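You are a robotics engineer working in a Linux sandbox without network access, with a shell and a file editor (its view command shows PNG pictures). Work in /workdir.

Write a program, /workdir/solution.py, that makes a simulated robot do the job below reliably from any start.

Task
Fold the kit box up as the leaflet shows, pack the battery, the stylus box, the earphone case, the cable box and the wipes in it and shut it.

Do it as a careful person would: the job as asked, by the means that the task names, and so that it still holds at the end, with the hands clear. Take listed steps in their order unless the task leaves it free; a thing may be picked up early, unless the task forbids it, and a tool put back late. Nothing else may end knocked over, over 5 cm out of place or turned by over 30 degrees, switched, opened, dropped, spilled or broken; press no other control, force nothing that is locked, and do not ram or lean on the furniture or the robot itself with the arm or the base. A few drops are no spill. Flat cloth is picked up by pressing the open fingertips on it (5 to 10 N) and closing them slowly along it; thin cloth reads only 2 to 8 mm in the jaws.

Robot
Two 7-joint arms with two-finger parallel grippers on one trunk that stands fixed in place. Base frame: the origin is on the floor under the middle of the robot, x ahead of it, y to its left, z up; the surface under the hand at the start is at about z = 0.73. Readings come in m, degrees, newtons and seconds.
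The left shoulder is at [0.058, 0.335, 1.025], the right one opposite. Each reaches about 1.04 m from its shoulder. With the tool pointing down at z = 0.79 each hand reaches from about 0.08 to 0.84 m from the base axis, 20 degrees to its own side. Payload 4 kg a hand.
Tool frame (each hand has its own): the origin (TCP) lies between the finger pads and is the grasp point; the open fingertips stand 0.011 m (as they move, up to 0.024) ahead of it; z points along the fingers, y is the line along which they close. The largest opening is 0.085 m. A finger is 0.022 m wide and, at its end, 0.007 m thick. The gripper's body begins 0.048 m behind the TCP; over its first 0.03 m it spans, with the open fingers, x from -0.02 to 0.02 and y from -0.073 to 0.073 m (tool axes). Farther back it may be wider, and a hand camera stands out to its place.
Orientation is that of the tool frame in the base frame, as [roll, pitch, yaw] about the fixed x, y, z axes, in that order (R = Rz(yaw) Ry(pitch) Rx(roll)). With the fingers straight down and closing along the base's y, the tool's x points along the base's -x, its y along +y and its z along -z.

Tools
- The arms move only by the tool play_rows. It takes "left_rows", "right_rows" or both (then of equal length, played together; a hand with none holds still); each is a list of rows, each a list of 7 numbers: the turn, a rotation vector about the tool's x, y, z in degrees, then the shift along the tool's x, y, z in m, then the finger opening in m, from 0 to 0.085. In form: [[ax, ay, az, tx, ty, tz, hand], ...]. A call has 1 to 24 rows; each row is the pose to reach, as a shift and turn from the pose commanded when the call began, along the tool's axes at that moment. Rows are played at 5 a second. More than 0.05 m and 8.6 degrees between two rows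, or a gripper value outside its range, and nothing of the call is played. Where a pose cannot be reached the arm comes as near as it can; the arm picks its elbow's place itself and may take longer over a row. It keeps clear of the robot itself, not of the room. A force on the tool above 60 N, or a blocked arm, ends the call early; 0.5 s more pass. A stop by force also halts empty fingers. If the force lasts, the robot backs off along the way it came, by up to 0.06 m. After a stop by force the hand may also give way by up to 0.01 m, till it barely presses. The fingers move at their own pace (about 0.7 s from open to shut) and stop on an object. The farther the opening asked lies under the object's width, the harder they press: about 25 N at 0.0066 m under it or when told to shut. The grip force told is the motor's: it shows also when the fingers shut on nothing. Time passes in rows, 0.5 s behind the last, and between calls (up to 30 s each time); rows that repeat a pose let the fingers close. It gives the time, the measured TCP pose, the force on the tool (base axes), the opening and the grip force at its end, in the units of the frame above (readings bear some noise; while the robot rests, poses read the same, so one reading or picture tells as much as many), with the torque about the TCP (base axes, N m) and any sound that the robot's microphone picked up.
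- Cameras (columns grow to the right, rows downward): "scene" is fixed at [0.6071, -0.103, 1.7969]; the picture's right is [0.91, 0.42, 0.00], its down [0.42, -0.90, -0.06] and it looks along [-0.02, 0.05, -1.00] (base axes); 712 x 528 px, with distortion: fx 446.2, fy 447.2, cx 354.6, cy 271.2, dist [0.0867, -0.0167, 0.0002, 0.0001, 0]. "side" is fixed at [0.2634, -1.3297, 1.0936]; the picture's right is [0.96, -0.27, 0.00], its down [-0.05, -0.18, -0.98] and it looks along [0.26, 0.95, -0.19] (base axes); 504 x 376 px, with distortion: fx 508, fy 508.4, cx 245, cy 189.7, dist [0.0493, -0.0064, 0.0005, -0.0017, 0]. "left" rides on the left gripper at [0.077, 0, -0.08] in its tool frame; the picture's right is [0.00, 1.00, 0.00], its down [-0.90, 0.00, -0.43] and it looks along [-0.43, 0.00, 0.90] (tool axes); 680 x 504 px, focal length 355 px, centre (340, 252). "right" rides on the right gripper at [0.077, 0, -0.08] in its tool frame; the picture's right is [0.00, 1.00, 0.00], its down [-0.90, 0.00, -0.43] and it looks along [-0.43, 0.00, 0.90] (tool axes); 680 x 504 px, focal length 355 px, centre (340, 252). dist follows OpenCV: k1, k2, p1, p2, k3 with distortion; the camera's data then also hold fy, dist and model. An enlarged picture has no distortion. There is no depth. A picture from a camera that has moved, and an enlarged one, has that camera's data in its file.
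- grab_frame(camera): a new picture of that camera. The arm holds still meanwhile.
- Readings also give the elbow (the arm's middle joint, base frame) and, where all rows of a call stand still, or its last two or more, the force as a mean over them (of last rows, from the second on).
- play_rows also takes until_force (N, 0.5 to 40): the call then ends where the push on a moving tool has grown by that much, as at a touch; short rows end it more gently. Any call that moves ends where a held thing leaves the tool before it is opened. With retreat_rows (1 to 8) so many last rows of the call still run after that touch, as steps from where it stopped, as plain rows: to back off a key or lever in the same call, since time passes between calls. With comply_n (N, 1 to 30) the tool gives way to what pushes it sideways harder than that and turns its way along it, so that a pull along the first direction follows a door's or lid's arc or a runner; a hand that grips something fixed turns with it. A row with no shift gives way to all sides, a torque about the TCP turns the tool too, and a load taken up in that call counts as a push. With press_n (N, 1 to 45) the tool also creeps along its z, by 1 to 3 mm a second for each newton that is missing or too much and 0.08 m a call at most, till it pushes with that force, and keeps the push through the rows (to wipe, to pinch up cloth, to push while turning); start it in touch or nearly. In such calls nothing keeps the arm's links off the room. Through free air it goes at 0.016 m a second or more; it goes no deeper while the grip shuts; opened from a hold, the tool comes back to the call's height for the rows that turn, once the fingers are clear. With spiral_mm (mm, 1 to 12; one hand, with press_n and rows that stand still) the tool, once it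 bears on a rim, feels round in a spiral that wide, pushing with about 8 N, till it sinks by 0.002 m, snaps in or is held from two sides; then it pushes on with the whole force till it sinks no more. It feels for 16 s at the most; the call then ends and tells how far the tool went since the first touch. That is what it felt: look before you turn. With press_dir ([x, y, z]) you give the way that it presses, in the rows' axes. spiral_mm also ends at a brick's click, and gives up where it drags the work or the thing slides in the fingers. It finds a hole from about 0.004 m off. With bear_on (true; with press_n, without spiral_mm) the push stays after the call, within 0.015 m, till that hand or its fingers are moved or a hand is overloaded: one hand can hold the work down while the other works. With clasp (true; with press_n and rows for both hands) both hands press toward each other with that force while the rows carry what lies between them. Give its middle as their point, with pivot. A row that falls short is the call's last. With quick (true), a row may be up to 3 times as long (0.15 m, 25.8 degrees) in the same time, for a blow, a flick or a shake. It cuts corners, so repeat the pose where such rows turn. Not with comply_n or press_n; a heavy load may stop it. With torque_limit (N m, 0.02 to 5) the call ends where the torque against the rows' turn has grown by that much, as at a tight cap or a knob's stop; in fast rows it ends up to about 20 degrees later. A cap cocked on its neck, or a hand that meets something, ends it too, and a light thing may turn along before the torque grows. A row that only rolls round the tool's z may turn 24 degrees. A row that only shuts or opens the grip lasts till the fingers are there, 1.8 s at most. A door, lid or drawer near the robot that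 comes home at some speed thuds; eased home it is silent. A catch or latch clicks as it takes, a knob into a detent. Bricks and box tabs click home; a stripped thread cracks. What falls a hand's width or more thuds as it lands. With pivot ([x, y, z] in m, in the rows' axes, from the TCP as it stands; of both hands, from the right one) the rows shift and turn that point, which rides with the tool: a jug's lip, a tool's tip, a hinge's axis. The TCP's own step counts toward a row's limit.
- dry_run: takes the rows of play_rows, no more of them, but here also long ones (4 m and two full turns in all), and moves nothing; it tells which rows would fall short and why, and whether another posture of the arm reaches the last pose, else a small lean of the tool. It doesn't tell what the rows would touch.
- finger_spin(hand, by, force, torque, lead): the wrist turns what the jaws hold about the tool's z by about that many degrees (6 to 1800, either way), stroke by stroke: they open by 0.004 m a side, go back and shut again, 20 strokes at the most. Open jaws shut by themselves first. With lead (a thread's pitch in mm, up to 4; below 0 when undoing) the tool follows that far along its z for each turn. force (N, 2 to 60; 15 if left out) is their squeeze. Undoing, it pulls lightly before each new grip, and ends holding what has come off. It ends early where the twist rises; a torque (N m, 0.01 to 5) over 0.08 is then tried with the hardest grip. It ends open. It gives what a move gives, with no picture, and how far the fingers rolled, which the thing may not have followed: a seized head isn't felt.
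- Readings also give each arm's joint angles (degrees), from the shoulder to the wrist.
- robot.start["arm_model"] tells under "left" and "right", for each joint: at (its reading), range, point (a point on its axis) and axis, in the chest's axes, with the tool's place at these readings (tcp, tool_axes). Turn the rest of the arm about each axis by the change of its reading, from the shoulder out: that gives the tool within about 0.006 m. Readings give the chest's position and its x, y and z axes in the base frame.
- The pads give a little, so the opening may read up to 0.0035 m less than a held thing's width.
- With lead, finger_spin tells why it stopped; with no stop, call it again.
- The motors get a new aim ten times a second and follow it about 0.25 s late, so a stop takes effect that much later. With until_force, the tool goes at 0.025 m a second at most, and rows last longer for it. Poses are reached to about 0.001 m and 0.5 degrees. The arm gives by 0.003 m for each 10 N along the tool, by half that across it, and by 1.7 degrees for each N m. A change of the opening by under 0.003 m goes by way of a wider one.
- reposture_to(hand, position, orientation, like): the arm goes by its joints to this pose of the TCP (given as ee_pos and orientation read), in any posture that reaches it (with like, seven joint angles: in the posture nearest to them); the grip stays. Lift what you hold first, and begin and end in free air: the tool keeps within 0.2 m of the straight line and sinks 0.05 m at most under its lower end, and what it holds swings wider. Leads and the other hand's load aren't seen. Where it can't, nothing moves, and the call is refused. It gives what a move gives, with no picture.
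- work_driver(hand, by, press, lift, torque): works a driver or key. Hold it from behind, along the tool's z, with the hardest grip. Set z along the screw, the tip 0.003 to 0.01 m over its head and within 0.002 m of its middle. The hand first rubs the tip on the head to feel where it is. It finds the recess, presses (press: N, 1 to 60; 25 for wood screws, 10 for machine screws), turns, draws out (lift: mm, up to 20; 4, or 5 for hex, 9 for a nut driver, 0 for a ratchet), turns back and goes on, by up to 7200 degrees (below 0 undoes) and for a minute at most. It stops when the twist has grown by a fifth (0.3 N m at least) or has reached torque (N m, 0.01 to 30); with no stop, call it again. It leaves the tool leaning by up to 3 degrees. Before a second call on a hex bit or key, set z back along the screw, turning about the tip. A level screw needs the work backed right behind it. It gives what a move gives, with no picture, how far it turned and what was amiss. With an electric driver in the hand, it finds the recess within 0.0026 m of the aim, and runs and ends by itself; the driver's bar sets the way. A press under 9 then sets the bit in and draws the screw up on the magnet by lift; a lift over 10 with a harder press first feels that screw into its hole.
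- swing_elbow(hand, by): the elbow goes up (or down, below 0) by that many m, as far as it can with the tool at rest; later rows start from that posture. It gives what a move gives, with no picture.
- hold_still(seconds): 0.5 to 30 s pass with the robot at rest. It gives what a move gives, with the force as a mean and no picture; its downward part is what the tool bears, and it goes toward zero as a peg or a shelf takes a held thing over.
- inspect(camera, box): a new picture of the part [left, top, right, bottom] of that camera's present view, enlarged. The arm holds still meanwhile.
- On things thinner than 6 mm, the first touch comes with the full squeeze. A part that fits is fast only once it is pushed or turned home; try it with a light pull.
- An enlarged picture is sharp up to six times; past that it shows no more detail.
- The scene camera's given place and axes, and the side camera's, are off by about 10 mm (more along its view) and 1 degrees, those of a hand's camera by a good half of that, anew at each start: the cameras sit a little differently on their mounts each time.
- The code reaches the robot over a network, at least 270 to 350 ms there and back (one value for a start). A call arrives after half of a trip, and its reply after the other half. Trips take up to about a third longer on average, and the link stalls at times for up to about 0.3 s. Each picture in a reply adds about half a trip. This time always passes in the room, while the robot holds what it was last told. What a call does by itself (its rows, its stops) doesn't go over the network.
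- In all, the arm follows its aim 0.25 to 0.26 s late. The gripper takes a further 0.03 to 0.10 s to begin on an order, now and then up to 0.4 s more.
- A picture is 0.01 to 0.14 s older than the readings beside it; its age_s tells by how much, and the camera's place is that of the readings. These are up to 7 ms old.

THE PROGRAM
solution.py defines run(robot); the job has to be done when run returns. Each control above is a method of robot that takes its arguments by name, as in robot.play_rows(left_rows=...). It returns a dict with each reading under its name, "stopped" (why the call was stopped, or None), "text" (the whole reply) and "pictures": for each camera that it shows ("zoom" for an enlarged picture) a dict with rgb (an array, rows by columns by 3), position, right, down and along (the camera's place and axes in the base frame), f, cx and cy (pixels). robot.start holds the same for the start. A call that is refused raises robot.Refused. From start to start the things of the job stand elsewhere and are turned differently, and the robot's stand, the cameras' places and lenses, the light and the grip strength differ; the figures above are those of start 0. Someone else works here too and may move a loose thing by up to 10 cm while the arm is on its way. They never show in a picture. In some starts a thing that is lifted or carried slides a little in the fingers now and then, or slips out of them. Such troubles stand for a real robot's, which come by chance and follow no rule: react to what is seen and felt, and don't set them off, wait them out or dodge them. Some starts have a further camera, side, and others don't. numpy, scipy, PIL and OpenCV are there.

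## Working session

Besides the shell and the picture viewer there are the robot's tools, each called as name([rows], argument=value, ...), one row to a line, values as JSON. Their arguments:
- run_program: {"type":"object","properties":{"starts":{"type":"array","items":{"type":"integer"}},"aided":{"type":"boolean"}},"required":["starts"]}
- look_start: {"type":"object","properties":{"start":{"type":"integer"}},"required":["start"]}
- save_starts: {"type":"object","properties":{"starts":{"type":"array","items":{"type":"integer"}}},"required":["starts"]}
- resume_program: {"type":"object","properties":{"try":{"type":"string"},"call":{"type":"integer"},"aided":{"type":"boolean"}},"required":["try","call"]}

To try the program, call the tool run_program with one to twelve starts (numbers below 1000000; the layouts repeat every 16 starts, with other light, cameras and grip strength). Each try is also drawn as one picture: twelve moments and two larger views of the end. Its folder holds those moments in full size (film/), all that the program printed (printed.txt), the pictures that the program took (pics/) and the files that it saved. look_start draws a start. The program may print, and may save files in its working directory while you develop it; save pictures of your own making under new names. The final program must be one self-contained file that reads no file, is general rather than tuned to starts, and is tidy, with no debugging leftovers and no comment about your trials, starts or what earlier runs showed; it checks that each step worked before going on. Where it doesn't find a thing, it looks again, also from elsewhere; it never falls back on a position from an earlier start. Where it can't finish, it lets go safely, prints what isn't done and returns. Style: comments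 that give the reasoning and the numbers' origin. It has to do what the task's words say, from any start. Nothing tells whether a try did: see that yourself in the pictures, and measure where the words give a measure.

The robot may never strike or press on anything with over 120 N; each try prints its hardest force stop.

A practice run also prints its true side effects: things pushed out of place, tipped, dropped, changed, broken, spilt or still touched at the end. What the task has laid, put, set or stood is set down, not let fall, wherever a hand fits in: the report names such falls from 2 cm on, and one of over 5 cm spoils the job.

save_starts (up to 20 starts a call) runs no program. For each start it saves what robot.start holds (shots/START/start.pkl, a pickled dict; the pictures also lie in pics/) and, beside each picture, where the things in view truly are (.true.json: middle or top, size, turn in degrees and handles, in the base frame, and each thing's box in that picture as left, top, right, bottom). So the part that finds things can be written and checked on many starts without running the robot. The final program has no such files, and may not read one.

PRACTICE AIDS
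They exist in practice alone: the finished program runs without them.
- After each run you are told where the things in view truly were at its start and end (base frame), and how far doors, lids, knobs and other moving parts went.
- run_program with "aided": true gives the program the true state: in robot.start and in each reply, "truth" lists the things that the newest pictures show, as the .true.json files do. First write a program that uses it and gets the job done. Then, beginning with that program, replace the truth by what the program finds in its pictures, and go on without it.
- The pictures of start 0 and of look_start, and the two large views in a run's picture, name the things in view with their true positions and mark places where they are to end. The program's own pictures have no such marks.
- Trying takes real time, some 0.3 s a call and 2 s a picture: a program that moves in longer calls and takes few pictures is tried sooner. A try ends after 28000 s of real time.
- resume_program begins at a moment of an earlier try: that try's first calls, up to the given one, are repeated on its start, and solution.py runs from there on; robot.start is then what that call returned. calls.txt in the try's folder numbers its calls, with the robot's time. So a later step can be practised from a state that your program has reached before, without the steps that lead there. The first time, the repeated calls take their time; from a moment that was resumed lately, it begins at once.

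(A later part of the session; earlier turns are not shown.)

run_program(starts=[16,17,18,19,20,21,23,25,26,29,30,31], aided=true)

```text
start 16: the program ran to its end; ended at 561 s after 302 calls; force stops 0; side effects: none; picture: runs/034_start16/film.png
truly, at the start (base frame, m): kit box middle [0.548, -0.179, 0.731], turned -161.0 degrees; battery middle [0.438, 0.074, 0.739], turned -85.0 degrees; kit box inside top [0.548, -0.181, 0.733], turned -161.0 degrees; stylus box middle [0.464, 0.147, 0.738], turned 72.0 degrees; earphone case middle [0.611, 0.062, 0.739], turned -70.0 degrees; cable box middle [0.591, 0.156, 0.739], turned -15.0 degrees; wipes middle [0.697, 0.207, 0.738], turned 10.0 degrees; grey castor wheel middle [0.433, 0.258, 0.739], turned -90.0 degrees; castor body middle [0.574, 0.318, 0.757], turned -90.0 degrees; kit box front wall middle [0.516, -0.085, 0.731], turned to -0.0 degrees (shut 90.0, open 0.0); kit box right side middle [0.416, -0.224, 0.731], turned to 0.0 degrees (shut 90.0, open 0.0); kit box back wall middle [0.579, -0.274, 0.731], turned to -0.0 degrees (shut 90.0, open 0.0); kit box wall top middle [0.508, -0.061, 0.731], turned to -0.0 degrees (shut 90.0, open 0.0); body rest middle [0.58, 0.318, 0.745], turned -90.0 degrees; grey castor wheel middle [0.433, 0.342, 0.739], turned -90.0 degrees; kit box right front ear middle [0.384, -0.127, 0.731], turned to -0.0 degrees (shut 90.0, open 0.0)
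truly, at the end (base frame, m): kit box middle [0.526, -0.152, 0.731], turned 180.0 degrees; battery middle [0.469, -0.181, 0.742], turned -90.0 degrees; kit box inside top [0.526, -0.154, 0.733], turned 180.0 degrees; stylus box middle [0.577, -0.193, 0.741], turned 89.0 degrees; earphone case middle [0.466, -0.127, 0.742], turned -1.0 degrees; cable box middle [0.593, -0.135, 0.742], turned -1.0 degrees; wipes middle [0.528, -0.125, 0.741], turned 0.0 degrees; kit box wall top middle [0.527, -0.079, 0.777], turned to 88.3 degrees (shut 90.0, open 0.0); kit box front wall middle [0.527, -0.076, 0.754], turned to 89.3 degrees (shut 90.0, open 0.0); kit box lid flap middle [0.527, -0.087, 0.761], turned to 87.9 degrees (shut 90.0, open 0.0); kit box inner wall middle [0.527, -0.083, 0.755], turned to 90.8 degrees (shut 90.0, open 0.0); kit box left front ear middle [0.615, -0.079, 0.754], turned to 89.6 degrees (shut 90.0, open 0.0); kit box right front ear middle [0.439, -0.079, 0.754], turned to 89.6 degrees (shut 90.0, open 0.0); kit box lid middle [0.526, -0.159, 0.778], turned to 91.5 degrees (shut 90.0, open 0.0); kit box left lid wing middle [0.637, -0.157, 0.761], turned to 95.8 degrees (shut 90.0, open 0.0); kit box left side middle [0.643, -0.153, 0.754], turned to 89.5 degrees (shut 90.0, open 0.0)
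truly, parts that move: kit box front wall turns from 90 (shut) to 0 (open) degrees: -0 at the start, -0.1 to 91.3 on the way, 89.3 at the end; kit box right side turns from 90 (shut) to 0 (open) degrees: 0 at the start, 0 to 146 on the way, 89.6 at the end; kit box back wall turns from 90 (shut) to 0 (open) degrees: -0 at the start, -0.2 to 90.9 on the way, 87.5 at the end; kit box wall top turns from 90 (shut) to 0 (open) degrees: -0 at the start, -0.2 to 92.7 on the way, 88.3 at the end; kit box right front ear turns from 90 (shut) to 0 (open) degrees: -0 at the start, -25.6 to 172 on the way, 89.6 at the end; kit box inner wall turns from 90 (shut) to 0 (open) degrees: 0 at the start, -0.7 to 127 on the way, 90.8 at the end; kit box right back ear turns from 90 (shut) to 0 (open) degrees: 0 at the start, -25.5 to 172 on the way, 101.1 at the end; kit box left side turns from 90 (shut) to 0 (open) degrees: 0 at the start, 0 to 146.8 on the way, 89.5 at the end

start 17: the program ran to its end; ended at 583 s after 320 calls; force stops 0; side effects: none; picture: runs/034_start17/film.png
truly, at the start (base frame, m): kit box middle [0.535, -0.252, 0.731], turned 165.0 degrees; battery middle [0.443, 0.028, 0.739], turned 66.0 degrees; kit box inside top [0.535, -0.254, 0.733], turned 165.0 degrees; stylus box middle [0.377, 0.149, 0.738], turned 180.0 degrees; earphone case middle [0.556, -0.008, 0.739], turned -96.0 degrees; cable box middle [0.512, 0.112, 0.739], turned -97.0 degrees; wipes middle [0.659, -0.013, 0.738], turned -2.0 degrees; castor body middle [0.574, 0.218, 0.757], turned -90.0 degrees; grey castor wheel middle [0.433, 0.158, 0.739], turned -90.0 degrees; body rest middle [0.58, 0.218, 0.745], turned -90.0 degrees; grey castor wheel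 middle [0.433, 0.242, 0.739], turned -90.0 degrees; castor stem middle [0.433, 0.315, 0.758], turned -90.0 degrees; kit box right side middle [0.401, -0.217, 0.731], turned to 0.0 degrees (shut 90.0, open 0.0); kit box back wall middle [0.51, -0.348, 0.731], turned to -0.0 degrees (shut 90.0, open 0.0); kit box right back ear middle [0.376, -0.312, 0.731], turned to 0.0 degrees (shut 90.0, open 0.0); kit box front wall middle [0.56, -0.156, 0.731], turned to -0.0 degrees (shut 90.0, open 0.0)
truly, at the end (base frame, m): kit box middle [0.53, -0.223, 0.731], turned -179.0 degrees; battery middle [0.476, -0.256, 0.742], turned 91.0 degrees; kit box inside top [0.53, -0.224, 0.733], turned -179.0 degrees; stylus box middle [0.58, -0.261, 0.741], turned 91.0 degrees; earphone case middle [0.467, -0.196, 0.742], turned -179.0 degrees; cable box middle [0.593, -0.206, 0.742], turned -179.0 degrees; wipes middle [0.532, -0.195, 0.741], turned 1.0 degrees; kit box wall top middle [0.529, -0.149, 0.777], turned to 84.0 degrees (shut 90.0, open 0.0); kit box front wall middle [0.529, -0.146, 0.754], turned to 89.4 degrees (shut 90.0, open 0.0); kit box inner wall middle [0.529, -0.153, 0.755], turned to 95.0 degrees (shut 90.0, open 0.0); kit box lid flap middle [0.529, -0.157, 0.752], turned to 85.6 degrees (shut 90.0, open 0.0); kit box left front ear middle [0.617, -0.148, 0.754], turned to 89.6 degrees (shut 90.0, open 0.0); kit box right front ear middle [0.441, -0.15, 0.754], turned to 89.6 degrees (shut 90.0, open 0.0); kit box lid middle [0.53, -0.229, 0.773], turned to 94.2 degrees (shut 90.0, open 0.0); kit box back wall middle [0.53, -0.3, 0.754], turned to 88.4 degrees (shut 90.0, open 0.0); kit box left lid wing middle [0.64, -0.226, 0.756], turned to 95.7 degrees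 (shut 90.0, open 0.0)
truly, parts that move: kit box right side turns from 90 (shut) to 0 (open) degrees: 0 at the start, 0 to 146.4 on the way, 89.1 at the end; kit box back wall turns from 90 (shut) to 0 (open) degrees: -0 at the start, -0.2 to 90.8 on the way, 88.4 at the end; kit box right back ear turns from 90 (shut) to 0 (open) degrees: 0 at the start, -26.7 to 172 on the way, 94.9 at the end; kit box front wall turns from 90 (shut) to 0 (open) degrees: -0 at the start, -0.1 to 90.7 on the way, 89.4 at the end; kit box right front ear turns from 90 (shut) to 0 (open) degrees: -0 at the start, -26.7 to 172 on the way, 89.6 at the end; kit box lid turns from 90 (shut) to 0 (open) degrees: 0 at the start, -2.5 to 94.2 on the way, 94.2 at the end; kit box wall top turns from 90 (shut) to 0 (open) degrees: -0 at the start, -0 to 89.4 on the way, 84 at the end; kit box inner wall turns from 90 (shut) to 0 (open) degrees: 0 at the start, -2.1 to 126.2 on the way, 95 at the end

start 18: the program ran to its end; ended at 304 s after 153 calls; force stops 7, the hardest at 72 N; side effects: none; picture: runs/034_start18/film.png
truly, at the start (base frame, m): kit box middle [0.407, -0.14, 0.731], turned -155.0 degrees; battery middle [0.31, 0.117, 0.739], turned -88.0 degrees; kit box inside top [0.408, -0.142, 0.733], turned -155.0 degrees; stylus box middle [0.223, 0.148, 0.738], turned -166.0 degrees; earphone case middle [0.438, 0.104, 0.739], turned -79.0 degrees; cable box middle [0.442, 0.207, 0.739], turned 49.0 degrees; wipes middle [0.531, 0.131, 0.738], turned -159.0 degrees; castor body middle [0.424, 0.367, 0.757], turned -90.0 degrees; kit box left back ear middle [0.575, -0.171, 0.731], turned to 0.0 degrees (shut 90.0, open 0.0); kit box back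 wall middle [0.449, -0.23, 0.731], turned to 0.0 degrees (shut 90.0, open 0.0); body rest middle [0.43, 0.368, 0.745], turned -90.0 degrees; kit box left side middle [0.533, -0.082, 0.731], turned to 0.0 degrees (shut 90.0, open 0.0); kit box left lid wing middle [0.607, -0.264, 0.731], turned to 0.0 degrees (shut 90.0, open 0.0); kit box lid middle [0.488, -0.316, 0.731], turned to 0.0 degrees (shut 90.0, open 0.0); kit box left front ear middle [0.491, 0.011, 0.731], turned to 0.0 degrees (shut 90.0, open 0.0); leaflet middle [0.712, 0.032, 0.863], turned -89.0 degrees
truly, at the end (base frame, m): kit box middle [0.365, -0.126, 0.732], turned -151.0 degrees; battery middle [0.31, 0.117, 0.739], turned -88.0 degrees; kit box inside top [0.365, -0.127, 0.733], turned -151.0 degrees; stylus box middle [0.223, 0.148, 0.738], turned -166.0 degrees; earphone case middle [0.438, 0.104, 0.739], turned -79.0 degrees; cable box middle [0.442, 0.207, 0.739], turned 49.0 degrees; wipes middle [0.531, 0.131, 0.738], turned -159.0 degrees; kit box inner wall middle [0.319, -0.045, 0.778], turned to 74.8 degrees (shut 90.0, open 0.0); kit box right front ear middle [0.248, -0.109, 0.76], turned to 92.9 degrees (shut 90.0, open 0.0); kit box wall top middle [0.31, -0.029, 0.764], turned to 36.0 degrees (shut 90.0, open 0.0); kit box right back ear middle [0.313, -0.233, 0.759], turned to 101.7 degrees (shut 90.0, open 0.0); kit box front wall middle [0.319, -0.044, 0.746], turned to 40.6 degrees (shut 90.0, open 0.0); kit box left back ear middle [0.483, -0.142, 0.758], turned to 92.9 degrees (shut 90.0, open 0.0); kit box right side middle [0.259, -0.185, 0.754], turned to 77.7 degrees (shut 90.0, open 0.0); kit box back wall middle [0.413, -0.213, 0.732], turned to 0.0 degrees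 (shut 90.0, open 0.0); kit box left side middle [0.47, -0.067, 0.754], turned to 80.3 degrees (shut 90.0, open 0.0)
truly, parts that move: kit box left back ear turns from 90 (shut) to 0 (open) degrees: 0 at the start, -28.8 to 172 on the way, 92.9 at the end; kit box back wall turns from 90 (shut) to 0 (open) degrees: 0 at the start, -0.7 to 1.1 on the way, 0 at the end; kit box left side turns from 90 (shut) to 0 (open) degrees: 0 at the start, 0 to 147.6 on the way, 80.3 at the end; kit box left lid wing turns from 90 (shut) to 0 (open) degrees: 0 at the start, 0 to 0.3 on the way, 0.3 at the end; kit box lid turns from 90 (shut) to 0 (open) degrees: 0 at the start, -0.4 to 0 on the way, -0.1 at the end; kit box left front ear turns from 90 (shut) to 0 (open) degrees: 0 at the start, -28.9 to 172 on the way, 94.7 at the end; kit box right back ear turns from 90 (shut) to 0 (open) degrees: 0 at the start, -27.4 to 172 on the way, 101.7 at the end; kit box right lid wing turns from 90 (shut) to 0 (open) degrees: 0 at the start, 0 to 0 on the way, -0 at the end

start 19: the program ran to its end; ended at 430 s after 227 calls; force stops 0; side effects: kit stylus was dropped, not set down; stylus box was let fall 5 cm into its place; picture: runs/034_start19/film.png
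truly, at the start (base frame, m): kit box middle [0.402, -0.209, 0.731], turned -166.0 degrees; battery middle [0.549, 0.173, 0.739], turned -103.0 degrees; kit box inside top [0.402, -0.211, 0.733], turned -166.0 degrees; stylus box middle [0.253, 0.014, 0.738], turned -166.0 degrees; earphone case middle [0.331, 0.02, 0.739], turned 11.0 degrees; cable box middle [0.418, 0.169, 0.739], turned -90.0 degrees; wipes middle [0.529, 0.039, 0.738], turned 27.0 degrees; castor body middle [0.424, 0.267, 0.757], turned -90.0 degrees; body rest middle [0.43, 0.268, 0.745], turned -90.0 degrees; kit box left back ear middle [0.561, -0.271, 0.731], turned to 0.0 degrees (shut 90.0, open 0.0); kit box back wall middle [0.426, -0.306, 0.731], turned to -0.0 degrees (shut 90.0, open 0.0); kit box left lid wing middle [0.575, -0.368, 0.731], turned to 0.0 degrees (shut 90.0, open 0.0); kit box lid middle [0.449, -0.397, 0.731], turned to 0.0 degrees (shut 90.0, open 0.0); grey castor wheel middle [0.283, 0.208, 0.739], turned -90.0 degrees; kit box left side middle [0.537, -0.175, 0.731], turned to 0.0 degrees (shut 90.0, open 0.0); grey castor wheel middle [0.283, 0.292, 0.739], turned -90.0 degrees
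truly, at the end (base frame, m): kit box middle [0.449, -0.177, 0.731], turned -178.0 degrees; battery middle [0.398, -0.211, 0.742], turned -88.0 degrees; kit box inside top [0.449, -0.179, 0.733], turned -178.0 degrees; stylus box middle [0.435, -0.163, 0.741], turned -110.0 degrees; earphone case middle [0.331, 0.02, 0.739], turned 11.0 degrees; cable box middle [0.418, 0.169, 0.739], turned -90.0 degrees; wipes middle [0.529, 0.039, 0.738], turned 27.0 degrees; kit box wall top middle [0.447, -0.104, 0.777], turned to 88.0 degrees (shut 90.0, open 0.0); kit box inner wall middle [0.447, -0.108, 0.755], turned to 91.1 degrees (shut 90.0, open 0.0); kit box front wall middle [0.447, -0.101, 0.754], turned to 89.3 degrees (shut 90.0, open 0.0); kit box right front ear middle [0.359, -0.107, 0.754], turned to 89.6 degrees (shut 90.0, open 0.0); kit box right side middle [0.333, -0.181, 0.754], turned to 89.6 degrees (shut 90.0, open 0.0); kit box right back ear middle [0.36, -0.251, 0.754], turned to 95.9 degrees (shut 90.0, open 0.0); kit box left front ear middle [0.535, -0.101, 0.754], turned to 89.6 degrees (shut 90.0, open 0.0); kit box back wall middle [0.452, -0.272, 0.745], turned to 35.9 degrees (shut 90.0, open 0.0); kit box left side middle [0.566, -0.174, 0.754], turned to 89.6 degrees (shut 90.0, open 0.0)
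truly, parts that move: kit box left back ear turns from 90 (shut) to 0 (open) degrees: 0 at the start, -29.1 to 172 on the way, 92.4 at the end; kit box back wall turns from 90 (shut) to 0 (open) degrees: -0 at the start, -0.3 to 87.1 on the way, 35.9 at the end; kit box left lid wing turns from 90 (shut) to 0 (open) degrees: 0 at the start, 0 to 172 on the way, 95.9 at the end; kit box lid turns from 90 (shut) to 0 (open) degrees: 0 at the start, -2.5 to 10.4 on the way, 0.2 at the end; kit box left side turns from 90 (shut) to 0 (open) degrees: 0 at the start, 0 to 147.6 on the way, 89.6 at the end; kit box right side turns from 90 (shut) to 0 (open) degrees: 0 at the start, 0 to 146.6 on the way, 89.6 at the end; kit box front wall turns from 90 (shut) to 0 (open) degrees: -0 at the start, -0.1 to 91.2 on the way, 89.3 at the end; kit box right back ear turns from 90 (shut) to 0 (open) degrees: 0 at the start, -27.2 to 172.1 on the way, 95.9 at the end

start 20: the program ran to its end; ended at 373 s after 197 calls; force stops 0; side effects: none; picture: runs/034_start20/film.png
truly, at the start (base frame, m): kit box middle [0.476, -0.128, 0.731], turned -178.0 degrees; battery middle [0.321, 0.09, 0.739], turned -101.0 degrees; kit box inside top [0.476, -0.129, 0.733], turned -178.0 degrees; stylus box middle [0.264, 0.197, 0.738], turned 5.0 degrees; earphone case middle [0.513, 0.198, 0.739], turned -53.0 degrees; cable box middle [0.487, 0.112, 0.739], turned 155.0 degrees; wipes middle [0.584, 0.116, 0.738], turned 141.0 degrees; castor body middle [0.474, 0.318, 0.757], turned -90.0 degrees; body rest middle [0.48, 0.318, 0.745], turned -90.0 degrees; kit box front wall middle [0.472, -0.028, 0.731], turned to -0.0 degrees (shut 90.0, open 0.0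); kit box wall top middle [0.471, -0.003, 0.731], turned to -0.0 degrees (shut 90.0, open 0.0); castor stem middle [0.333, 0.415, 0.758], turned -90.0 degrees; kit box inner wall middle [0.47, 0.023, 0.731], turned to 0.0 degrees (shut 90.0, open 0.0); castor axle middle [0.351, 0.496, 0.771], turned -90.0 degrees; kit box right side middle [0.337, -0.132, 0.731], turned to 0.0 degrees (shut 90.0, open 0.0); kit box right front ear middle [0.333, -0.031, 0.731], turned to -0.0 degrees (shut 90.0, open 0.0)
truly, at the end (base frame, m): kit box middle [0.453, -0.077, 0.732], turned 180.0 degrees; battery middle [0.321, 0.09, 0.739], turned -101.0 degrees; kit box inside top [0.453, -0.078, 0.733], turned 180.0 degrees; stylus box middle [0.264, 0.197, 0.738], turned 5.0 degrees; earphone case middle [0.513, 0.198, 0.739], turned -53.0 degrees; cable box middle [0.487, 0.112, 0.739], turned 155.0 degrees; wipes middle [0.584, 0.116, 0.738], turned 141.0 degrees; kit box left lid wing middle [0.563, -0.273, 0.749], turned to 96.1 degrees (shut 90.0, open 0.0); kit box right lid wing middle [0.323, -0.272, 0.732], turned to 0.4 degrees (shut 90.0, open 0.0); kit box lid middle [0.452, -0.27, 0.732], turned to 0.0 degrees (shut 90.0, open 0.0); kit box left back ear middle [0.544, -0.149, 0.754], turned to 93.3 degrees (shut 90.0, open 0.0); kit box back wall middle [0.453, -0.176, 0.732], turned to -0.0 degrees (shut 90.0, open 0.0); kit box right back ear middle [0.361, -0.145, 0.754], turned to 101.3 degrees (shut 90.0, open 0.0); kit box lid flap middle [0.452, -0.36, 0.732], turned to 0.2 degrees (shut 90.0, open 0.0); kit box left side middle [0.57, -0.077, 0.754], turned to 89.6 degrees (shut 90.0, open 0.0); kit box right side middle [0.336, -0.076, 0.754], turned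 to 89.6 degrees (shut 90.0, open 0.0)
truly, parts that move: kit box front wall turns from 90 (shut) to 0 (open) degrees: -0 at the start, -0.1 to 92.5 on the way, 89.3 at the end; kit box wall top turns from 90 (shut) to 0 (open) degrees: -0 at the start, -0.3 to 93.5 on the way, 90.9 at the end; kit box inner wall turns from 90 (shut) to 0 (open) degrees: 0 at the start, -2.1 to 126.3 on the way, 88.2 at the end; kit box right side turns from 90 (shut) to 0 (open) degrees: 0 at the start, 0 to 147.5 on the way, 89.6 at the end; kit box right front ear turns from 90 (shut) to 0 (open) degrees: -0 at the start, -29.3 to 172 on the way, 89.6 at the end; kit box right back ear turns from 90 (shut) to 0 (open) degrees: 0 at the start, -29.3 to 172 on the way, 101.3 at the end; kit box back wall turns from 90 (shut) to 0 (open) degrees: -0 at the start, -0.1 to 1.8 on the way, -0 at the end; kit box right lid wing turns from 90 (shut) to 0 (open) degrees: 0 at the start, -0.1 to 0.4 on the way, 0.4 at the end

start 21: the program ran to its end; ended at 700 s after 376 calls; force stops 0; side effects: none; picture: runs/034_start21/film.png
truly, at the start (base frame, m): kit box middle [0.458, -0.152, 0.731], turned -156.0 degrees; battery middle [0.457, 0.101, 0.739], turned -179.0 degrees; kit box inside top [0.458, -0.153, 0.733], turned -156.0 degrees; stylus box middle [0.35, 0.128, 0.738], turned -120.0 degrees; earphone case middle [0.618, 0.138, 0.739], turned 122.0 degrees; cable box middle [0.539, 0.171, 0.739], turned -169.0 degrees; wipes middle [0.463, 0.225, 0.738], turned -110.0 degrees; castor body middle [0.524, 0.318, 0.757], turned -90.0 degrees; body rest middle [0.53, 0.318, 0.745], turned -90.0 degrees; kit box front wall middle [0.417, -0.061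, 0.731], turned to -0.0 degrees (shut 90.0, open 0.0); kit box wall top middle [0.406, -0.038, 0.731], turned to -0.0 degrees (shut 90.0, open 0.0); kit box inner wall middle [0.396, -0.014, 0.731], turned to 0.0 degrees (shut 90.0, open 0.0); castor stem middle [0.383, 0.415, 0.758], turned -90.0 degrees; grey castor wheel middle [0.383, 0.342, 0.739], turned -90.0 degrees; kit box left front ear middle [0.542, -0.002, 0.731], turned to -0.0 degrees (shut 90.0, open 0.0); grey castor wheel middle [0.383, 0.258, 0.739], turned -90.0 degrees
truly, at the end (base frame, m): kit box middle [0.479, -0.133, 0.731], turned 180.0 degrees; battery middle [0.42, -0.166, 0.742], turned -90.0 degrees; kit box inside top [0.479, -0.135, 0.733], turned 180.0 degrees; stylus box middle [0.525, -0.173, 0.741], turned -91.0 degrees; earphone case middle [0.415, -0.105, 0.742], turned -180.0 degrees; cable box middle [0.544, -0.117, 0.742], turned 180.0 degrees; wipes middle [0.482, -0.109, 0.741], turned 179.0 degrees; kit box wall top middle [0.48, -0.059, 0.777], turned to 86.4 degrees (shut 90.0, open 0.0); kit box front wall middle [0.48, -0.056, 0.754], turned to 89.4 degrees (shut 90.0, open 0.0); kit box inner wall middle [0.48, -0.063, 0.755], turned to 92.7 degrees (shut 90.0, open 0.0); kit box lid flap middle [0.479, -0.068, 0.754], turned to 85.6 degrees (shut 90.0, open 0.0); kit box right front ear middle [0.391, -0.059, 0.754], turned to 89.6 degrees (shut 90.0, open 0.0); kit box left front ear middle [0.568, -0.06, 0.754], turned to 89.6 degrees (shut 90.0, open 0.0); kit box lid middle [0.479, -0.14, 0.774], turned to 94.1 degrees (shut 90.0, open 0.0); kit box back wall middle [0.479, -0.211, 0.754], turned to 87.6 degrees (shut 90.0, open 0.0); kit box right lid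 wing middle [0.369, -0.137, 0.757], turned to 95.8 degrees (shut 90.0, open 0.0)
truly, parts that move: kit box front wall turns from 90 (shut) to 0 (open) degrees: -0 at the start, -0.1 to 91 on the way, 89.4 at the end; kit box wall top turns from 90 (shut) to 0 (open) degrees: -0 at the start, -0 to 92.2 on the way, 86.4 at the end; kit box inner wall turns from 90 (shut) to 0 (open) degrees: 0 at the start, -3 to 126.3 on the way, 92.7 at the end; kit box left front ear turns from 90 (shut) to 0 (open) degrees: -0 at the start, -24.8 to 172 on the way, 89.6 at the end; kit box right back ear turns from 90 (shut) to 0 (open) degrees: 0 at the start, -26.5 to 172 on the way, 91 at the end; kit box right side turns from 90 (shut) to 0 (open) degrees: 0 at the start, -0.1 to 146.3 on the way, 89.4 at the end; kit box back wall turns from 90 (shut) to 0 (open) degrees: -0 at the start, -0.2 to 90.9 on the way, 87.6 at the end; kit box right lid wing turns from 90 (shut) to 0 (open) degrees: 0 at the start, -0.1 to 172 on the way, 95.8 at the end

start 23: the program ran to its end; ended at 375 s after 197 calls; force stops 0; side effects: none; picture: runs/034_start23/film.png
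truly, at the start (base frame, m): kit box middle [0.423, -0.123, 0.731], turned 175.0 degrees; battery middle [0.353, 0.128, 0.739], turned -79.0 degrees; kit box inside top [0.422, -0.125, 0.733], turned 175.0 degrees; stylus box middle [0.347, 0.208, 0.738], turned -82.0 degrees; earphone case middle [0.479, 0.169, 0.739], turned 175.0 degrees; cable box middle [0.476, 0.266, 0.739], turned 133.0 degrees; wipes middle [0.605, 0.241, 0.738], turned -160.0 degrees; castor body middle [0.474, 0.368, 0.757], turned -90.0 degrees; body rest middle [0.48, 0.368, 0.745], turned -90.0 degrees; grey castor wheel middle [0.333, 0.392, 0.739], turned -90.0 degrees; kit box left side middle [0.561, -0.134, 0.731], turned to 0.0 degrees (shut 90.0, open 0.0); grey castor wheel middle [0.333, 0.308, 0.739], turned -90.0 degrees; castor stem middle [0.333, 0.465, 0.758], turned -90.0 degrees; kit box left back ear middle [0.553, -0.232, 0.731], turned to 0.0 degrees (shut 90.0, open 0.0); kit box left front ear middle [0.569, -0.033, 0.731], turned to -0.0 degrees (shut 90.0, open 0.0); kit box back wall middle [0.415, -0.222, 0.731], turned to -0.0 degrees (shut 90.0, open 0.0)
truly, at the end (base frame, m): kit box middle [0.453, -0.075, 0.732], turned 179.0 degrees; battery middle [0.353, 0.128, 0.739], turned -79.0 degrees; kit box inside top [0.453, -0.077, 0.733], turned 179.0 degrees; stylus box middle [0.347, 0.208, 0.738], turned -82.0 degrees; earphone case middle [0.479, 0.169, 0.739], turned 175.0 degrees; cable box middle [0.476, 0.266, 0.739], turned 133.0 degrees; wipes middle [0.605, 0.241, 0.738], turned -160.0 degrees; kit box left lid wing middle [0.562, -0.273, 0.749], turned to 96.0 degrees (shut 90.0, open 0.0); kit box right lid wing middle [0.322, -0.27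, 0.732], turned to 0.4 degrees (shut 90.0, open 0.0); kit box lid middle [0.451, -0.269, 0.732], turned to 0.1 degrees (shut 90.0, open 0.0); kit box left back ear middle [0.544, -0.148, 0.754], turned to 94.5 degrees (shut 90.0, open 0.0); kit box back wall middle [0.452, -0.175, 0.732], turned to -0.1 degrees (shut 90.0, open 0.0); kit box right back ear middle [0.361, -0.143, 0.754], turned to 101.1 degrees (shut 90.0, open 0.0); kit box lid flap middle [0.45, -0.358, 0.732], turned to 0.2 degrees (shut 90.0, open 0.0); kit box left side middle [0.57, -0.077, 0.754], turned to 89.0 degrees (shut 90.0, open 0.0); kit box right side middle [0.337, -0.074, 0.754], turned to 89.0 degrees (shut 90.0, open 0.0)
truly, parts that move: kit box left side turns from 90 (shut) to 0 (open) degrees: 0 at the start, 0 to 146.3 on the way, 89 at the end; kit box left back ear turns from 90 (shut) to 0 (open) degrees: 0 at the start, -25.8 to 172 on the way, 94.5 at the end; kit box left front ear turns from 90 (shut) to 0 (open) degrees: -0 at the start, -25.9 to 172 on the way, 89.6 at the end; kit box back wall turns from 90 (shut) to 0 (open) degrees: -0 at the start, -0.1 to 1.2 on the way, -0.1 at the end; kit box lid turns from 90 (shut) to 0 (open) degrees: 0 at the start, -0.2 to 0.1 on the way, 0.1 at the end; kit box right back ear turns from 90 (shut) to 0 (open) degrees: 0 at the start, -29.9 to 172 on the way, 101.1 at the end; kit box right lid wing turns from 90 (shut) to 0 (open) degrees: 0 at the start, -0.1 to 0.4 on the way, 0.4 at the end; kit box front wall turns from 90 (shut) to 0 (open) degrees: -0 at the start, -0.1 to 92.4 on the way, 89.4 at the end

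start 25: the program ran to its end; ended at 234 s after 124 calls; force stops 0; side effects: none; picture: runs/034_start25/film.png
truly, at the start (base frame, m): kit box middle [0.531, -0.107, 0.731], turned 176.0 degrees; battery middle [0.468, 0.135, 0.739], turned -92.0 degrees; kit box inside top [0.531, -0.109, 0.733], turned 176.0 degrees; stylus box middle [0.417, 0.204, 0.738], turned -93.0 degrees; earphone case middle [0.603, 0.152, 0.739], turned -146.0 degrees; cable box middle [0.536, 0.283, 0.739], turned -73.0 degrees; wipes middle [0.727, 0.13, 0.738], turned 111.0 degrees; grey castor wheel middle [0.433, 0.308, 0.739], turned -90.0 degrees; castor body middle [0.574, 0.367, 0.757], turned -90.0 degrees; body rest middle [0.58, 0.368, 0.745], turned -90.0 degrees; grey castor wheel middle [0.433, 0.392, 0.739], turned -90.0 degrees; kit box inner wall middle [0.541, 0.043, 0.731], turned to 0.0 degrees (shut 90.0, open 0.0); kit box right side middle [0.392, -0.098, 0.731], turned to 0.0 degrees (shut 90.0, open 0.0); castor stem middle [0.433, 0.465, 0.758], turned -90.0 degrees; kit box wall top middle [0.539, 0.018, 0.731], turned to -0.0 degrees (shut 90.0, open 0.0); kit box right back ear middle [0.385, -0.196, 0.731], turned to 0.0 degrees (shut 90.0, open 0.0)
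truly, at the end (base frame, m): kit box middle [0.506, -0.103, 0.731], turned 176.0 degrees; battery middle [0.468, 0.135, 0.739], turned -92.0 degrees; kit box inside top [0.506, -0.105, 0.733], turned 176.0 degrees; stylus box middle [0.417, 0.204, 0.738], turned -93.0 degrees; earphone case middle [0.603, 0.152, 0.739], turned -146.0 degrees; cable box middle [0.536, 0.283, 0.739], turned -73.0 degrees; wipes middle [0.727, 0.13, 0.738], turned 111.0 degrees; kit box right front ear middle [0.42, -0.026, 0.759], turned to 95.1 degrees (shut 90.0, open 0.0); kit box right side middle [0.386, -0.094, 0.754], turned to 79.9 degrees (shut 90.0, open 0.0); kit box right back ear middle [0.406, -0.164, 0.758], turned to 101.0 degrees (shut 90.0, open 0.0); kit box left side middle [0.645, -0.113, 0.732], turned to 0.0 degrees (shut 90.0, open 0.0); kit box left back ear middle [0.638, -0.212, 0.732], turned to 0.3 degrees (shut 90.0, open 0.0); leaflet middle [0.84, -0.166, 0.863], turned -86.0 degrees; kit box left front ear middle [0.653, -0.012, 0.732], turned to 0.1 degrees (shut 90.0, open 0.0); kit box front wall middle [0.514, -0.004, 0.732], turned to 0.0 degrees (shut 90.0, open 0.0); kit box back wall middle [0.499, -0.202, 0.732], turned to 0.0 degrees (shut 90.0, open 0.0)
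truly, parts that move: kit box inner wall turns from 90 (shut) to 0 (open) degrees: 0 at the start, 0 to 0 on the way, -0 at the end; kit box right side turns from 90 (shut) to 0 (open) degrees: 0 at the start, 0 to 145.8 on the way, 79.9 at the end; kit box wall top turns from 90 (shut) to 0 (open) degrees: -0 at the start, -0 to -0 on the way, -0 at the end; kit box right back ear turns from 90 (shut) to 0 (open) degrees: 0 at the start, -24.9 to 172 on the way, 101 at the end; kit box right front ear turns from 90 (shut) to 0 (open) degrees: -0 at the start, -25 to 172 on the way, 95.1 at the end; kit box back wall turns from 90 (shut) to 0 (open) degrees: -0 at the start, -0.1 to 0.1 on the way, 0 at the end; kit box right lid wing turns from 90 (shut) to 0 (open) degrees: 0 at the start, 0 to 0 on the way, 0 at the end; kit box lid turns from 90 (shut) to 0 (open) degrees: 0 at the start, 0 to 0 on the way, -0 at the end

start 26: the program ran to its end; ended at 610 s after 330 calls; force stops 0; side effects: none; picture: runs/034_start26/film.png
truly, at the start (base frame, m): kit box middle [0.5, -0.119, 0.731], turned -167.0 degrees; battery middle [0.378, 0.154, 0.739], turned -100.0 degrees; kit box inside top [0.5, -0.12, 0.733], turned -167.0 degrees; stylus box middle [0.375, 0.234, 0.738], turned -79.0 degrees; earphone case middle [0.476, 0.167, 0.739], turned 72.0 degrees; cable box middle [0.583, 0.276, 0.739], turned 111.0 degrees; wipes middle [0.606, 0.14, 0.738], turned -118.0 degrees; castor body middle [0.524, 0.368, 0.757], turned -90.0 degrees; body rest middle [0.53, 0.368, 0.745], turned -90.0 degrees; kit box front wall middle [0.478, -0.022, 0.731], turned to -0.0 degrees (shut 90.0, open 0.0); kit box wall top middle [0.472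, 0.003, 0.731], turned to -0.0 degrees (shut 90.0, open 0.0); kit box inner wall middle [0.466, 0.028, 0.731], turned to 0.0 degrees (shut 90.0, open 0.0); kit box right side middle [0.364, -0.15, 0.731], turned to 0.0 degrees (shut 90.0, open 0.0); kit box right front ear middle [0.342, -0.051, 0.731], turned to -0.0 degrees (shut 90.0, open 0.0); castor stem middle [0.383, 0.465, 0.758], turned -90.0 degrees; grey castor wheel middle [0.383, 0.392, 0.739], turned -90.0 degrees
truly, at the end (base frame, m): kit box middle [0.479, -0.087, 0.731], turned 179.0 degrees; battery middle [0.422, -0.122, 0.742], turned -91.0 degrees; kit box inside top [0.479, -0.088, 0.733], turned 179.0 degrees; stylus box middle [0.53, -0.128, 0.741], turned -90.0 degrees; earphone case middle [0.421, -0.061, 0.742], turned 0.0 degrees; cable box middle [0.547, -0.075, 0.742], turned 179.0 degrees; wipes middle [0.483, -0.064, 0.741], turned 180.0 degrees; kit box wall top middle [0.48, -0.013, 0.777], turned to 90.5 degrees (shut 90.0, open 0.0); kit box front wall middle [0.48, -0.01, 0.754], turned to 89.4 degrees (shut 90.0, open 0.0); kit box inner wall middle [0.48, -0.017, 0.754], turned to 88.6 degrees (shut 90.0, open 0.0); kit box lid flap middle [0.48, -0.021, 0.752], turned to 85.2 degrees (shut 90.0, open 0.0); kit box left front ear middle [0.568, -0.014, 0.754], turned to 89.6 degrees (shut 90.0, open 0.0); kit box right front ear middle [0.392, -0.012, 0.753], turned to 89.6 degrees (shut 90.0, open 0.0); kit box lid middle [0.479, -0.093, 0.773], turned to 94.5 degrees (shut 90.0, open 0.0); kit box left lid wing middle [0.589, -0.092, 0.756], turned to 96.0 degrees (shut 90.0, open 0.0); kit box back wall middle [0.478, -0.164, 0.754], turned to 88.1 degrees (shut 90.0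, open 0.0)
truly, parts that move: kit box front wall turns from 90 (shut) to 0 (open) degrees: -0 at the start, -0.1 to 93 on the way, 89.4 at the end; kit box wall top turns from 90 (shut) to 0 (open) degrees: -0 at the start, -0 to 94 on the way, 90.5 at the end; kit box inner wall turns from 90 (shut) to 0 (open) degrees: 0 at the start, -3.3 to 126.7 on the way, 88.6 at the end; kit box right side turns from 90 (shut) to 0 (open) degrees: 0 at the start, 0 to 147.4 on the way, 91.7 at the end; kit box right front ear turns from 90 (shut) to 0 (open) degrees: -0 at the start, -28.7 to 172 on the way, 89.6 at the end; kit box right back ear turns from 90 (shut) to 0 (open) degrees: 0 at the start, -28.7 to 172 on the way, 96.7 at the end; kit box right lid wing turns from 90 (shut) to 0 (open) degrees: 0 at the start, -0.1 to 172 on the way, 96 at the end; kit box back wall turns from 90 (shut) to 0 (open) degrees: -0 at the start, -0.2 to 90.8 on the way, 88.1 at the end

start 29: the program ran to its end; ended at 592 s after 317 calls; force stops 0; side effects: none; picture: runs/034_start29/film.png
truly, at the start (base frame, m): kit box middle [0.491, -0.204, 0.731], turned 177.0 degrees; battery middle [0.401, 0.024, 0.739], turned -94.0 degrees; kit box inside top [0.491, -0.206, 0.733], turned 177.0 degrees; stylus box middle [0.466, 0.118, 0.738], turned -75.0 degrees; earphone case middle [0.586, 0.058, 0.739], turned 178.0 degrees; cable box middle [0.67, 0.16, 0.739], turned 68.0 degrees; wipes middle [0.655, 0.033, 0.738], turned -154.0 degrees; castor body middle [0.574, 0.268, 0.757], turned -90.0 degrees; grey castor wheel middle [0.433, 0.208, 0.739], turned -90.0 degrees; body rest middle [0.58, 0.268, 0.745], turned -90.0 degrees; grey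 castor wheel middle [0.433, 0.292, 0.739], turned -90.0 degrees; castor stem middle [0.433, 0.365, 0.758], turned -90.0 degrees; kit box back wall middle [0.485, -0.303, 0.731], turned to -0.0 degrees (shut 90.0, open 0.0); kit box right side middle [0.352, -0.196, 0.731], turned to 0.0 degrees (shut 90.0, open 0.0); kit box right back ear middle [0.347, -0.294, 0.731], turned to 0.0 degrees (shut 90.0, open 0.0); kit box front wall middle [0.497, -0.105, 0.731], turned to -0.0 degrees (shut 90.0, open 0.0)
truly, at the end (base frame, m): kit box middle [0.529, -0.157, 0.731], turned -180.0 degrees; battery middle [0.473, -0.194, 0.742], turned -89.0 degrees; kit box inside top [0.529, -0.159, 0.733], turned -180.0 degrees; stylus box middle [0.578, -0.198, 0.741], turned -90.0 degrees; earphone case middle [0.464, -0.132, 0.742], turned -180.0 degrees; cable box middle [0.594, -0.142, 0.742], turned 0.0 degrees; wipes middle [0.53, -0.135, 0.741], turned -180.0 degrees; kit box wall top middle [0.529, -0.084, 0.777], turned to 88.2 degrees (shut 90.0, open 0.0); kit box lid flap middle [0.529, -0.092, 0.763], turned to 88.2 degrees (shut 90.0, open 0.0); kit box front wall middle [0.529, -0.08, 0.754], turned to 89.3 degrees (shut 90.0, open 0.0); kit box inner wall middle [0.529, -0.087, 0.755], turned to 90.8 degrees (shut 90.0, open 0.0); kit box left front ear middle [0.617, -0.083, 0.754], turned to 89.6 degrees (shut 90.0, open 0.0); kit box right front ear middle [0.44, -0.084, 0.754], turned to 89.6 degrees (shut 90.0, open 0.0); kit box lid middle [0.529, -0.164, 0.779], turned to 91.0 degrees (shut 90.0, open 0.0); kit box left lid wing middle [0.639, -0.16, 0.762], turned to 95.8 degrees (shut 90.0, open 0.0); kit box right lid wing middle [0.419, -0.162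, 0.762], turned to 96.0 degrees (shut 90.0, open 0.0)
truly, parts that move: kit box back wall turns from 90 (shut) to 0 (open) degrees: -0 at the start, -0.5 to 90.9 on the way, 87.2 at the end; kit box right side turns from 90 (shut) to 0 (open) degrees: 0 at the start, 0 to 146.6 on the way, 89.5 at the end; kit box right back ear turns from 90 (shut) to 0 (open) degrees: 0 at the start, -27.3 to 172 on the way, 92.8 at the end; kit box front wall turns from 90 (shut) to 0 (open) degrees: -0 at the start, -0.1 to 91.3 on the way, 89.3 at the end; kit box right lid wing turns from 90 (shut) to 0 (open) degrees: 0 at the start, 0 to 172 on the way, 96 at the end; kit box lid turns from 90 (shut) to 0 (open) degrees: 0 at the start, -2.5 to 91 on the way, 91 at the end; kit box wall top turns from 90 (shut) to 0 (open) degrees: -0 at the start, -0 to 92.1 on the way, 88.2 at the end; kit box inner wall turns from 90 (shut) to 0 (open) degrees: 0 at the start, -1.4 to 126.6 on the way, 90.8 at the end

start 30: the program ran to its end; ended at 305 s after 153 calls; force stops 2, the hardest at 64 N; side effects: none; picture: runs/034_start30/film.png
truly, at the start (base frame, m): kit box middle [0.559, -0.154, 0.731], turned 180.0 degrees; battery middle [0.463, 0.057, 0.739], turned -98.0 degrees; kit box inside top [0.559, -0.156, 0.733], turned 180.0 degrees; stylus box middle [0.47, 0.138, 0.738], turned 87.0 degrees; earphone case middle [0.596, 0.108, 0.739], turned -3.0 degrees; cable box middle [0.676, 0.085, 0.739], turned -88.0 degrees; wipes middle [0.719, 0.019, 0.738], turned -96.0 degrees; grey castor wheel middle [0.483, 0.208, 0.739], turned -90.0 degrees; grey castor wheel middle [0.483, 0.292, 0.739], turned -90.0 degrees; castor body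 middle [0.624, 0.268, 0.757], turned -90.0 degrees; kit box right back ear middle [0.419, -0.253, 0.731], turned to 0.0 degrees (shut 90.0, open 0.0); castor stem middle [0.483, 0.365, 0.758], turned -90.0 degrees; kit box back wall middle [0.558, -0.253, 0.731], turned to -0.0 degrees (shut 90.0, open 0.0); kit box right lid wing middle [0.429, -0.35, 0.731], turned to 0.0 degrees (shut 90.0, open 0.0); body rest middle [0.63, 0.268, 0.745], turned -90.0 degrees; kit box right side middle [0.419, -0.154, 0.731], turned to 0.0 degrees (shut 90.0, open 0.0)
truly, at the end (base frame, m): kit box middle [0.6, -0.14, 0.732], turned 180.0 degrees; battery middle [0.463, 0.057, 0.739], turned -98.0 degrees; kit box inside top [0.6, -0.141, 0.733], turned 180.0 degrees; stylus box middle [0.47, 0.138, 0.738], turned 87.0 degrees; earphone case middle [0.596, 0.108, 0.739], turned -3.0 degrees; cable box middle [0.676, 0.085, 0.739], turned -88.0 degrees; wipes middle [0.73, 0.022, 0.738], turned -86.0 degrees; kit box inner wall middle [0.6, -0.045, 0.778], turned to 75.2 degrees (shut 90.0, open 0.0); kit box right front ear middle [0.506, -0.067, 0.76], turned to 92.3 degrees (shut 90.0, open 0.0); kit box wall top middle [0.6, -0.027, 0.764], turned to 33.4 degrees (shut 90.0, open 0.0); kit box right back ear middle [0.502, -0.211, 0.759], turned to 92.0 degrees (shut 90.0, open 0.0); kit box left back ear middle [0.695, -0.209, 0.758], turned to 100.9 degrees (shut 90.0, open 0.0); kit box back wall middle [0.599, -0.239, 0.732], turned to 0.0 degrees (shut 90.0, open 0.0); kit box right side middle [0.478, -0.139, 0.754], turned to 76.6 degrees (shut 90.0, open 0.0); kit box front wall middle [0.6, -0.046, 0.746], turned to 39.8 degrees (shut 90.0, open 0.0); kit box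 left side middle [0.72, -0.14, 0.754], turned to 80.1 degrees (shut 90.0, open 0.0)
truly, parts that move: kit box right back ear turns from 90 (shut) to 0 (open) degrees: 0 at the start, -26.7 to 172 on the way, 92 at the end; kit box back wall turns from 90 (shut) to 0 (open) degrees: -0 at the start, -0.8 to 1.5 on the way, 0 at the end; kit box right lid wing turns from 90 (shut) to 0 (open) degrees: 0 at the start, 0 to 0.1 on the way, 0.1 at the end; kit box right side turns from 90 (shut) to 0 (open) degrees: 0 at the start, 0 to 146.4 on the way, 76.6 at the end; kit box lid turns from 90 (shut) to 0 (open) degrees: 0 at the start, -0.3 to 0 on the way, -0.1 at the end; kit box front wall turns from 90 (shut) to 0 (open) degrees: -0 at the start, -0.1 to 92.2 on the way, 39.8 at the end; kit box wall top turns from 90 (shut) to 0 (open) degrees: -0 at the start, -0.6 to 70.1 on the way, 33.4 at the end; kit box inner wall turns from 90 (shut) to 0 (open) degrees: 0 at the start, -1.7 to 127.9 on the way, 75.2 at the end

start 31: the program ran to its end; ended at 306 s after 153 calls; force stops 5, the hardest at 64 N; side effects: none; picture: runs/034_start31/film.png
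truly, at the start (base frame, m): kit box middle [0.46, -0.09, 0.731], turned -163.0 degrees; battery middle [0.413, 0.182, 0.739], turned 10.0 degrees; kit box inside top [0.46, -0.092, 0.733], turned -163.0 degrees; stylus box middle [0.34, 0.17, 0.738], turned -162.0 degrees; earphone case middle [0.495, 0.182, 0.739], turned -103.0 degrees; cable box middle [0.587, 0.225, 0.739], turned 173.0 degrees; wipes middle [0.611, 0.13, 0.738], turned -71.0 degrees; kit box back wall middle [0.488, -0.185, 0.731], turned to -0.0 degrees (shut 90.0, open 0.0); kit box left back ear middle [0.621, -0.145, 0.731], turned to 0.0 degrees (shut 90.0, open 0.0); kit box left side middle [0.593, -0.05, 0.731], turned to 0.0 degrees (shut 90.0, open 0.0); castor body middle [0.524, 0.368, 0.757], turned -90.0 degrees; kit box lid middle [0.515, -0.275, 0.731], turned to 0.0 degrees (shut 90.0, open 0.0); kit box front wall middle [0.431, 0.005, 0.731], turned to -0.0 degrees (shut 90.0, open 0.0); kit box left lid wing middle [0.64, -0.241, 0.731], turned to 0.0 degrees (shut 90.0, open 0.0); grey castor wheel middle [0.383, 0.308, 0.739], turned -90.0 degrees; kit box left front ear middle [0.564, 0.047, 0.731], turned to -0.0 degrees (shut 90.0, open 0.0)
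truly, at the end (base frame, m): kit box middle [0.466, -0.113, 0.731], turned -176.0 degrees; battery middle [0.375, 0.222, 0.739], turned 8.0 degrees; kit box inside top [0.466, -0.114, 0.733], turned -176.0 degrees; stylus box middle [0.34, 0.17, 0.738], turned -162.0 degrees; earphone case middle [0.495, 0.182, 0.739], turned -103.0 degrees; cable box middle [0.587, 0.225, 0.739], turned 173.0 degrees; wipes middle [0.611, 0.13, 0.738], turned -71.0 degrees; kit box right front ear middle [0.361, -0.043, 0.764], turned to 84.8 degrees (shut 90.0, open 0.0); kit box inner wall middle [0.458, 0.0, 0.766], turned to 50.0 degrees (shut 90.0, open 0.0); kit box left back ear middle [0.565, -0.175, 0.757], turned to 100.0 degrees (shut 90.0, open 0.0); kit box left side middle [0.585, -0.105, 0.754], turned to 81.7 degrees (shut 90.0, open 0.0); kit box wall top middle [0.458, 0.009, 0.744], turned to 57.0 degrees (shut 90.0, open 0.0); kit box front wall middle [0.459, -0.014, 0.736], turned to 11.4 degrees (shut 90.0, open 0.0); kit box right side middle [0.34, -0.121, 0.752], turned to 64.8 degrees (shut 90.0, open 0.0); kit box left front ear middle [0.552, -0.036, 0.758], turned to 93.6 degrees (shut 90.0, open 0.0); kit box back wall middle [0.472, -0.212, 0.732], turned to 0.0 degrees (shut 90.0, open 0.0)
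truly, parts that move: kit box back wall turns from 90 (shut) to 0 (open) degrees: -0 at the start, -0.7 to 1.7 on the way, 0 at the end; kit box left back ear turns from 90 (shut) to 0 (open) degrees: 0 at the start, -26.5 to 172 on the way, 100 at the end; kit box left side turns from 90 (shut) to 0 (open) degrees: 0 at the start, 0 to 146.6 on the way, 81.7 at the end; kit box lid turns from 90 (shut) to 0 (open) degrees: 0 at the start, -0.8 to 0 on the way, -0 at the end; kit box front wall turns from 90 (shut) to 0 (open) degrees: -0 at the start, -2 to 90.7 on the way, 11.4 at the end; kit box left lid wing turns from 90 (shut) to 0 (open) degrees: 0 at the start, 0 to 0 on the way, -0 at the end; kit box left front ear turns from 90 (shut) to 0 (open) degrees: -0 at the start, -26.6 to 172 on the way, 93.6 at the end; kit box right back ear turns from 90 (shut) to 0 (open) degrees: 0 at the start, -27.4 to 172 on the way, 91.8 at the end
```

```bash
cd /workdir; L(){ sed -E 's/ [A-Z]+=-?0\b//g' runs/034_start$1/log.txt | cut -c1-150; }; echo "--- 25"; L 25 | sed -n '/ear /,$p' | head -34; L 25 | tail -1; echo "--- 20"; L 20 | sed -n '/ wing /,$p' | head -24; echo "--- 23"; L 23 | sed -n '/ wing /,$p' | head -16
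```

```text
--- 25
    ear RBE=101 RS=80 err [-3.  5.] 1.3
  # measure 334.08 0.00 -13.25 3.94 -0.45
     measured err [10.5  0.9] 1.8 at [ 496. -103.] -6.1
pin l [-39.3  -0.8   2.5] F [ 1.2 -0.7 12.5] w0.0  t121
half r [166.9  -0.    2.6] F [ 4.9  0.8 10.2] w0.1  t127
edge r [161.5   0.2   2.5] F [ 6.9 -1.7 10.9] w0.1  t128
  # measure 320.69 0.00 0.11 -0.79 0.03
     measured err [9.8 0.5] 1.8 at [ 496. -103.] -6.1
pin l [-41.3  -1.1   2.7] F [ 1.4 -0.8 11.7] w0.0  t143
half r [166.6   0.4   2.5] F [ 6.1 -0.6  9. ] w0.1  t148
edge r [162.5   0.5   2.5] F [ 7.4 -0.2 12.3] w0.1  t149
crease r [86.3 -0.5  6.9] F [-0.5  0.1  0.6] w0.1  t155
  # stands 0.96
  # measure 321.44 0.00 -0.23 -0.99 -0.00
     measured err [9.7 0.5] 1.8 at [ 496. -102.] -6.1
pin l [-40.2   0.2   2.5] F [ 2.5  0.6 14.9] w0.0  t174
half r [166.5  -0.1   2.4] F [ 6.3  0.1 10.3] w0.1  t179
edge r [161.8   0.6   2.4] F [ 6.1 -1.6 11.5] w0.1  t181
crease r [86.4 -0.9  5.3] F [-0.4 -0.3  0. ] w0.1  t187
  # stands 0.97
  # measure 321.58 0.00 -0.66 -0.34 -0.02
     measured err [9.6 0.5] 1.8 at [ 496. -102.] -6.1
pin l [-39.7  -0.6   2.5] F [-0.1 -0.9 12.5] w0.0  t205
half r [166.9   0.7   2.5] F [ 6.6  0.1 11.8] w0.1  t211
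edge r [161.8   1.3   2.7] F [ 7.7 -1.3 11.6] w0.1  t212
crease r [86.9 -1.   8.1] F [-0.4  0.7  0.7] w0.1  t219
  # stands 0.98
Stopped: a flap could not be folded up. Not done: fold up the sides and ears, raise the front wall, roll and lock the front wall, square up the box, c
Stopped: a flap could not be folded up. Not done: fold up the sides and ears, raise the front wall, roll and lock the front wall, square up the box, c
--- 20
    wing LBE=93 LW=96 LS=90 RBE=101 RS=90 err [ 2. -0.] -0.2
  # measure 207.62 0.00 1.68 -0.21 -0.25
     measured err [0.1 0.4] 1.2 at [456. -80.] -0.0
pin l [  45.2 -180.7    2.4] F [ 2.  -1.7 15.3] w0.0  t270
half r [-147.2 -201.4    2.6] F [-0.8  0.1  1.4] w0.2  t274
edge r [-140.3 -201.7    2.6] F [-5.5  1.   9.4] w0.2  t276
  # measure 207.04 0.00 -0.63 0.12 -0.08
     measured err [ 0.8 -0.1] 1.3 at [455. -80.] -0.1
pin l [  45.  -180.1    2.3] F [-1.   0.8 16.6] w0.0  t289
half r [-148.9 -200.5    2.7] F [-1.1 -0.1  2.9] w0.2  t294
edge r [-139.7 -201.5    2.6] F [-4.  -0.9  5.9] w0.2  t295
crease r [ -99.6 -201.1    2.4] F [ 0.9  0.5 16.7] w0.2  t301
  # stands 1.00
  # measure 208.87 0.00 -0.23 0.22 -0.06
     measured err [ 0.7 -0. ] 1.3 at [454. -79.] -0.2
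pin l [  42.8 -181.     2.3] F [-0.4  0.4 15.5] w0.0  t317
half r [-148.3 -199.9    2.5] F [-0.2 -0.2  1.5] w0.2  t322
edge r [-138.5 -201.1    2.8] F [-2.9 -0.6  4.9] w0.2  t324
crease r [ -98.9 -200.9    2.4] F [ 0.8  0.5 14.6] w0.2  t330
  # stands 1.00
  # measure 209.27 0.00 -0.16 -0.57 -0.04
     measured err [ 0.6 -0.1] 1.4 at [453. -78.] -0.2
pin l [  44.4 -179.8    2.3] F [-1.3  0.9 14.5] w0.0  t348
half r [-146.6 -201.6    4. ] F [-0.1 -0.   0. ] w0.2  t353
--- 23
    wing LBE=95 LW=96 LS=89 RBE=101 RS=89 err [ 2. -0.] -0.0
  # measure 208.67 0.00 2.02 -0.50 -0.20
     measured err [-0.   0.4] 0.2 at [457. -79.] -0.5
pin l [  43.6 -180.8    2.3] F [ 0.2  1.  14.5] w0.1  t272
half r [-146.6 -200.5    3.2] F [-0.2  0.8  0. ] w0.0  t277
edge r [-139.6 -200.6    2.5] F [-4.8 -0.5  7.4] w0.0  t278
  # measure 207.48 0.00 -0.06 -0.49 -0.07
     measured err [-0.1  0. ] -0.3 at [456. -79.] -0.5
pin l [  43.1 -180.3    2.1] F [-0.3  1.6 15. ] w0.1  t292
half r [-146.8 -201.1    5.8] F [-0.2  0.6  0. ] w0.0  t297
edge r [-139.5 -201.2    2.5] F [-5.7 -0.8 10.1] w0.0  t299
crease r [ -98.8 -200.6    2.3] F [ 0.  -0.4 18.9] w0.0  t304
  # stands 1.00
  # measure 206.19 0.00 -0.60 -0.20 -0.05
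     measured err [-0.3  0.8] -0.2 at [455. -78.] -0.6
pin l [  43.5 -180.4    2.3] F [-0.9  0.8 14.9] w0.1  t320
```

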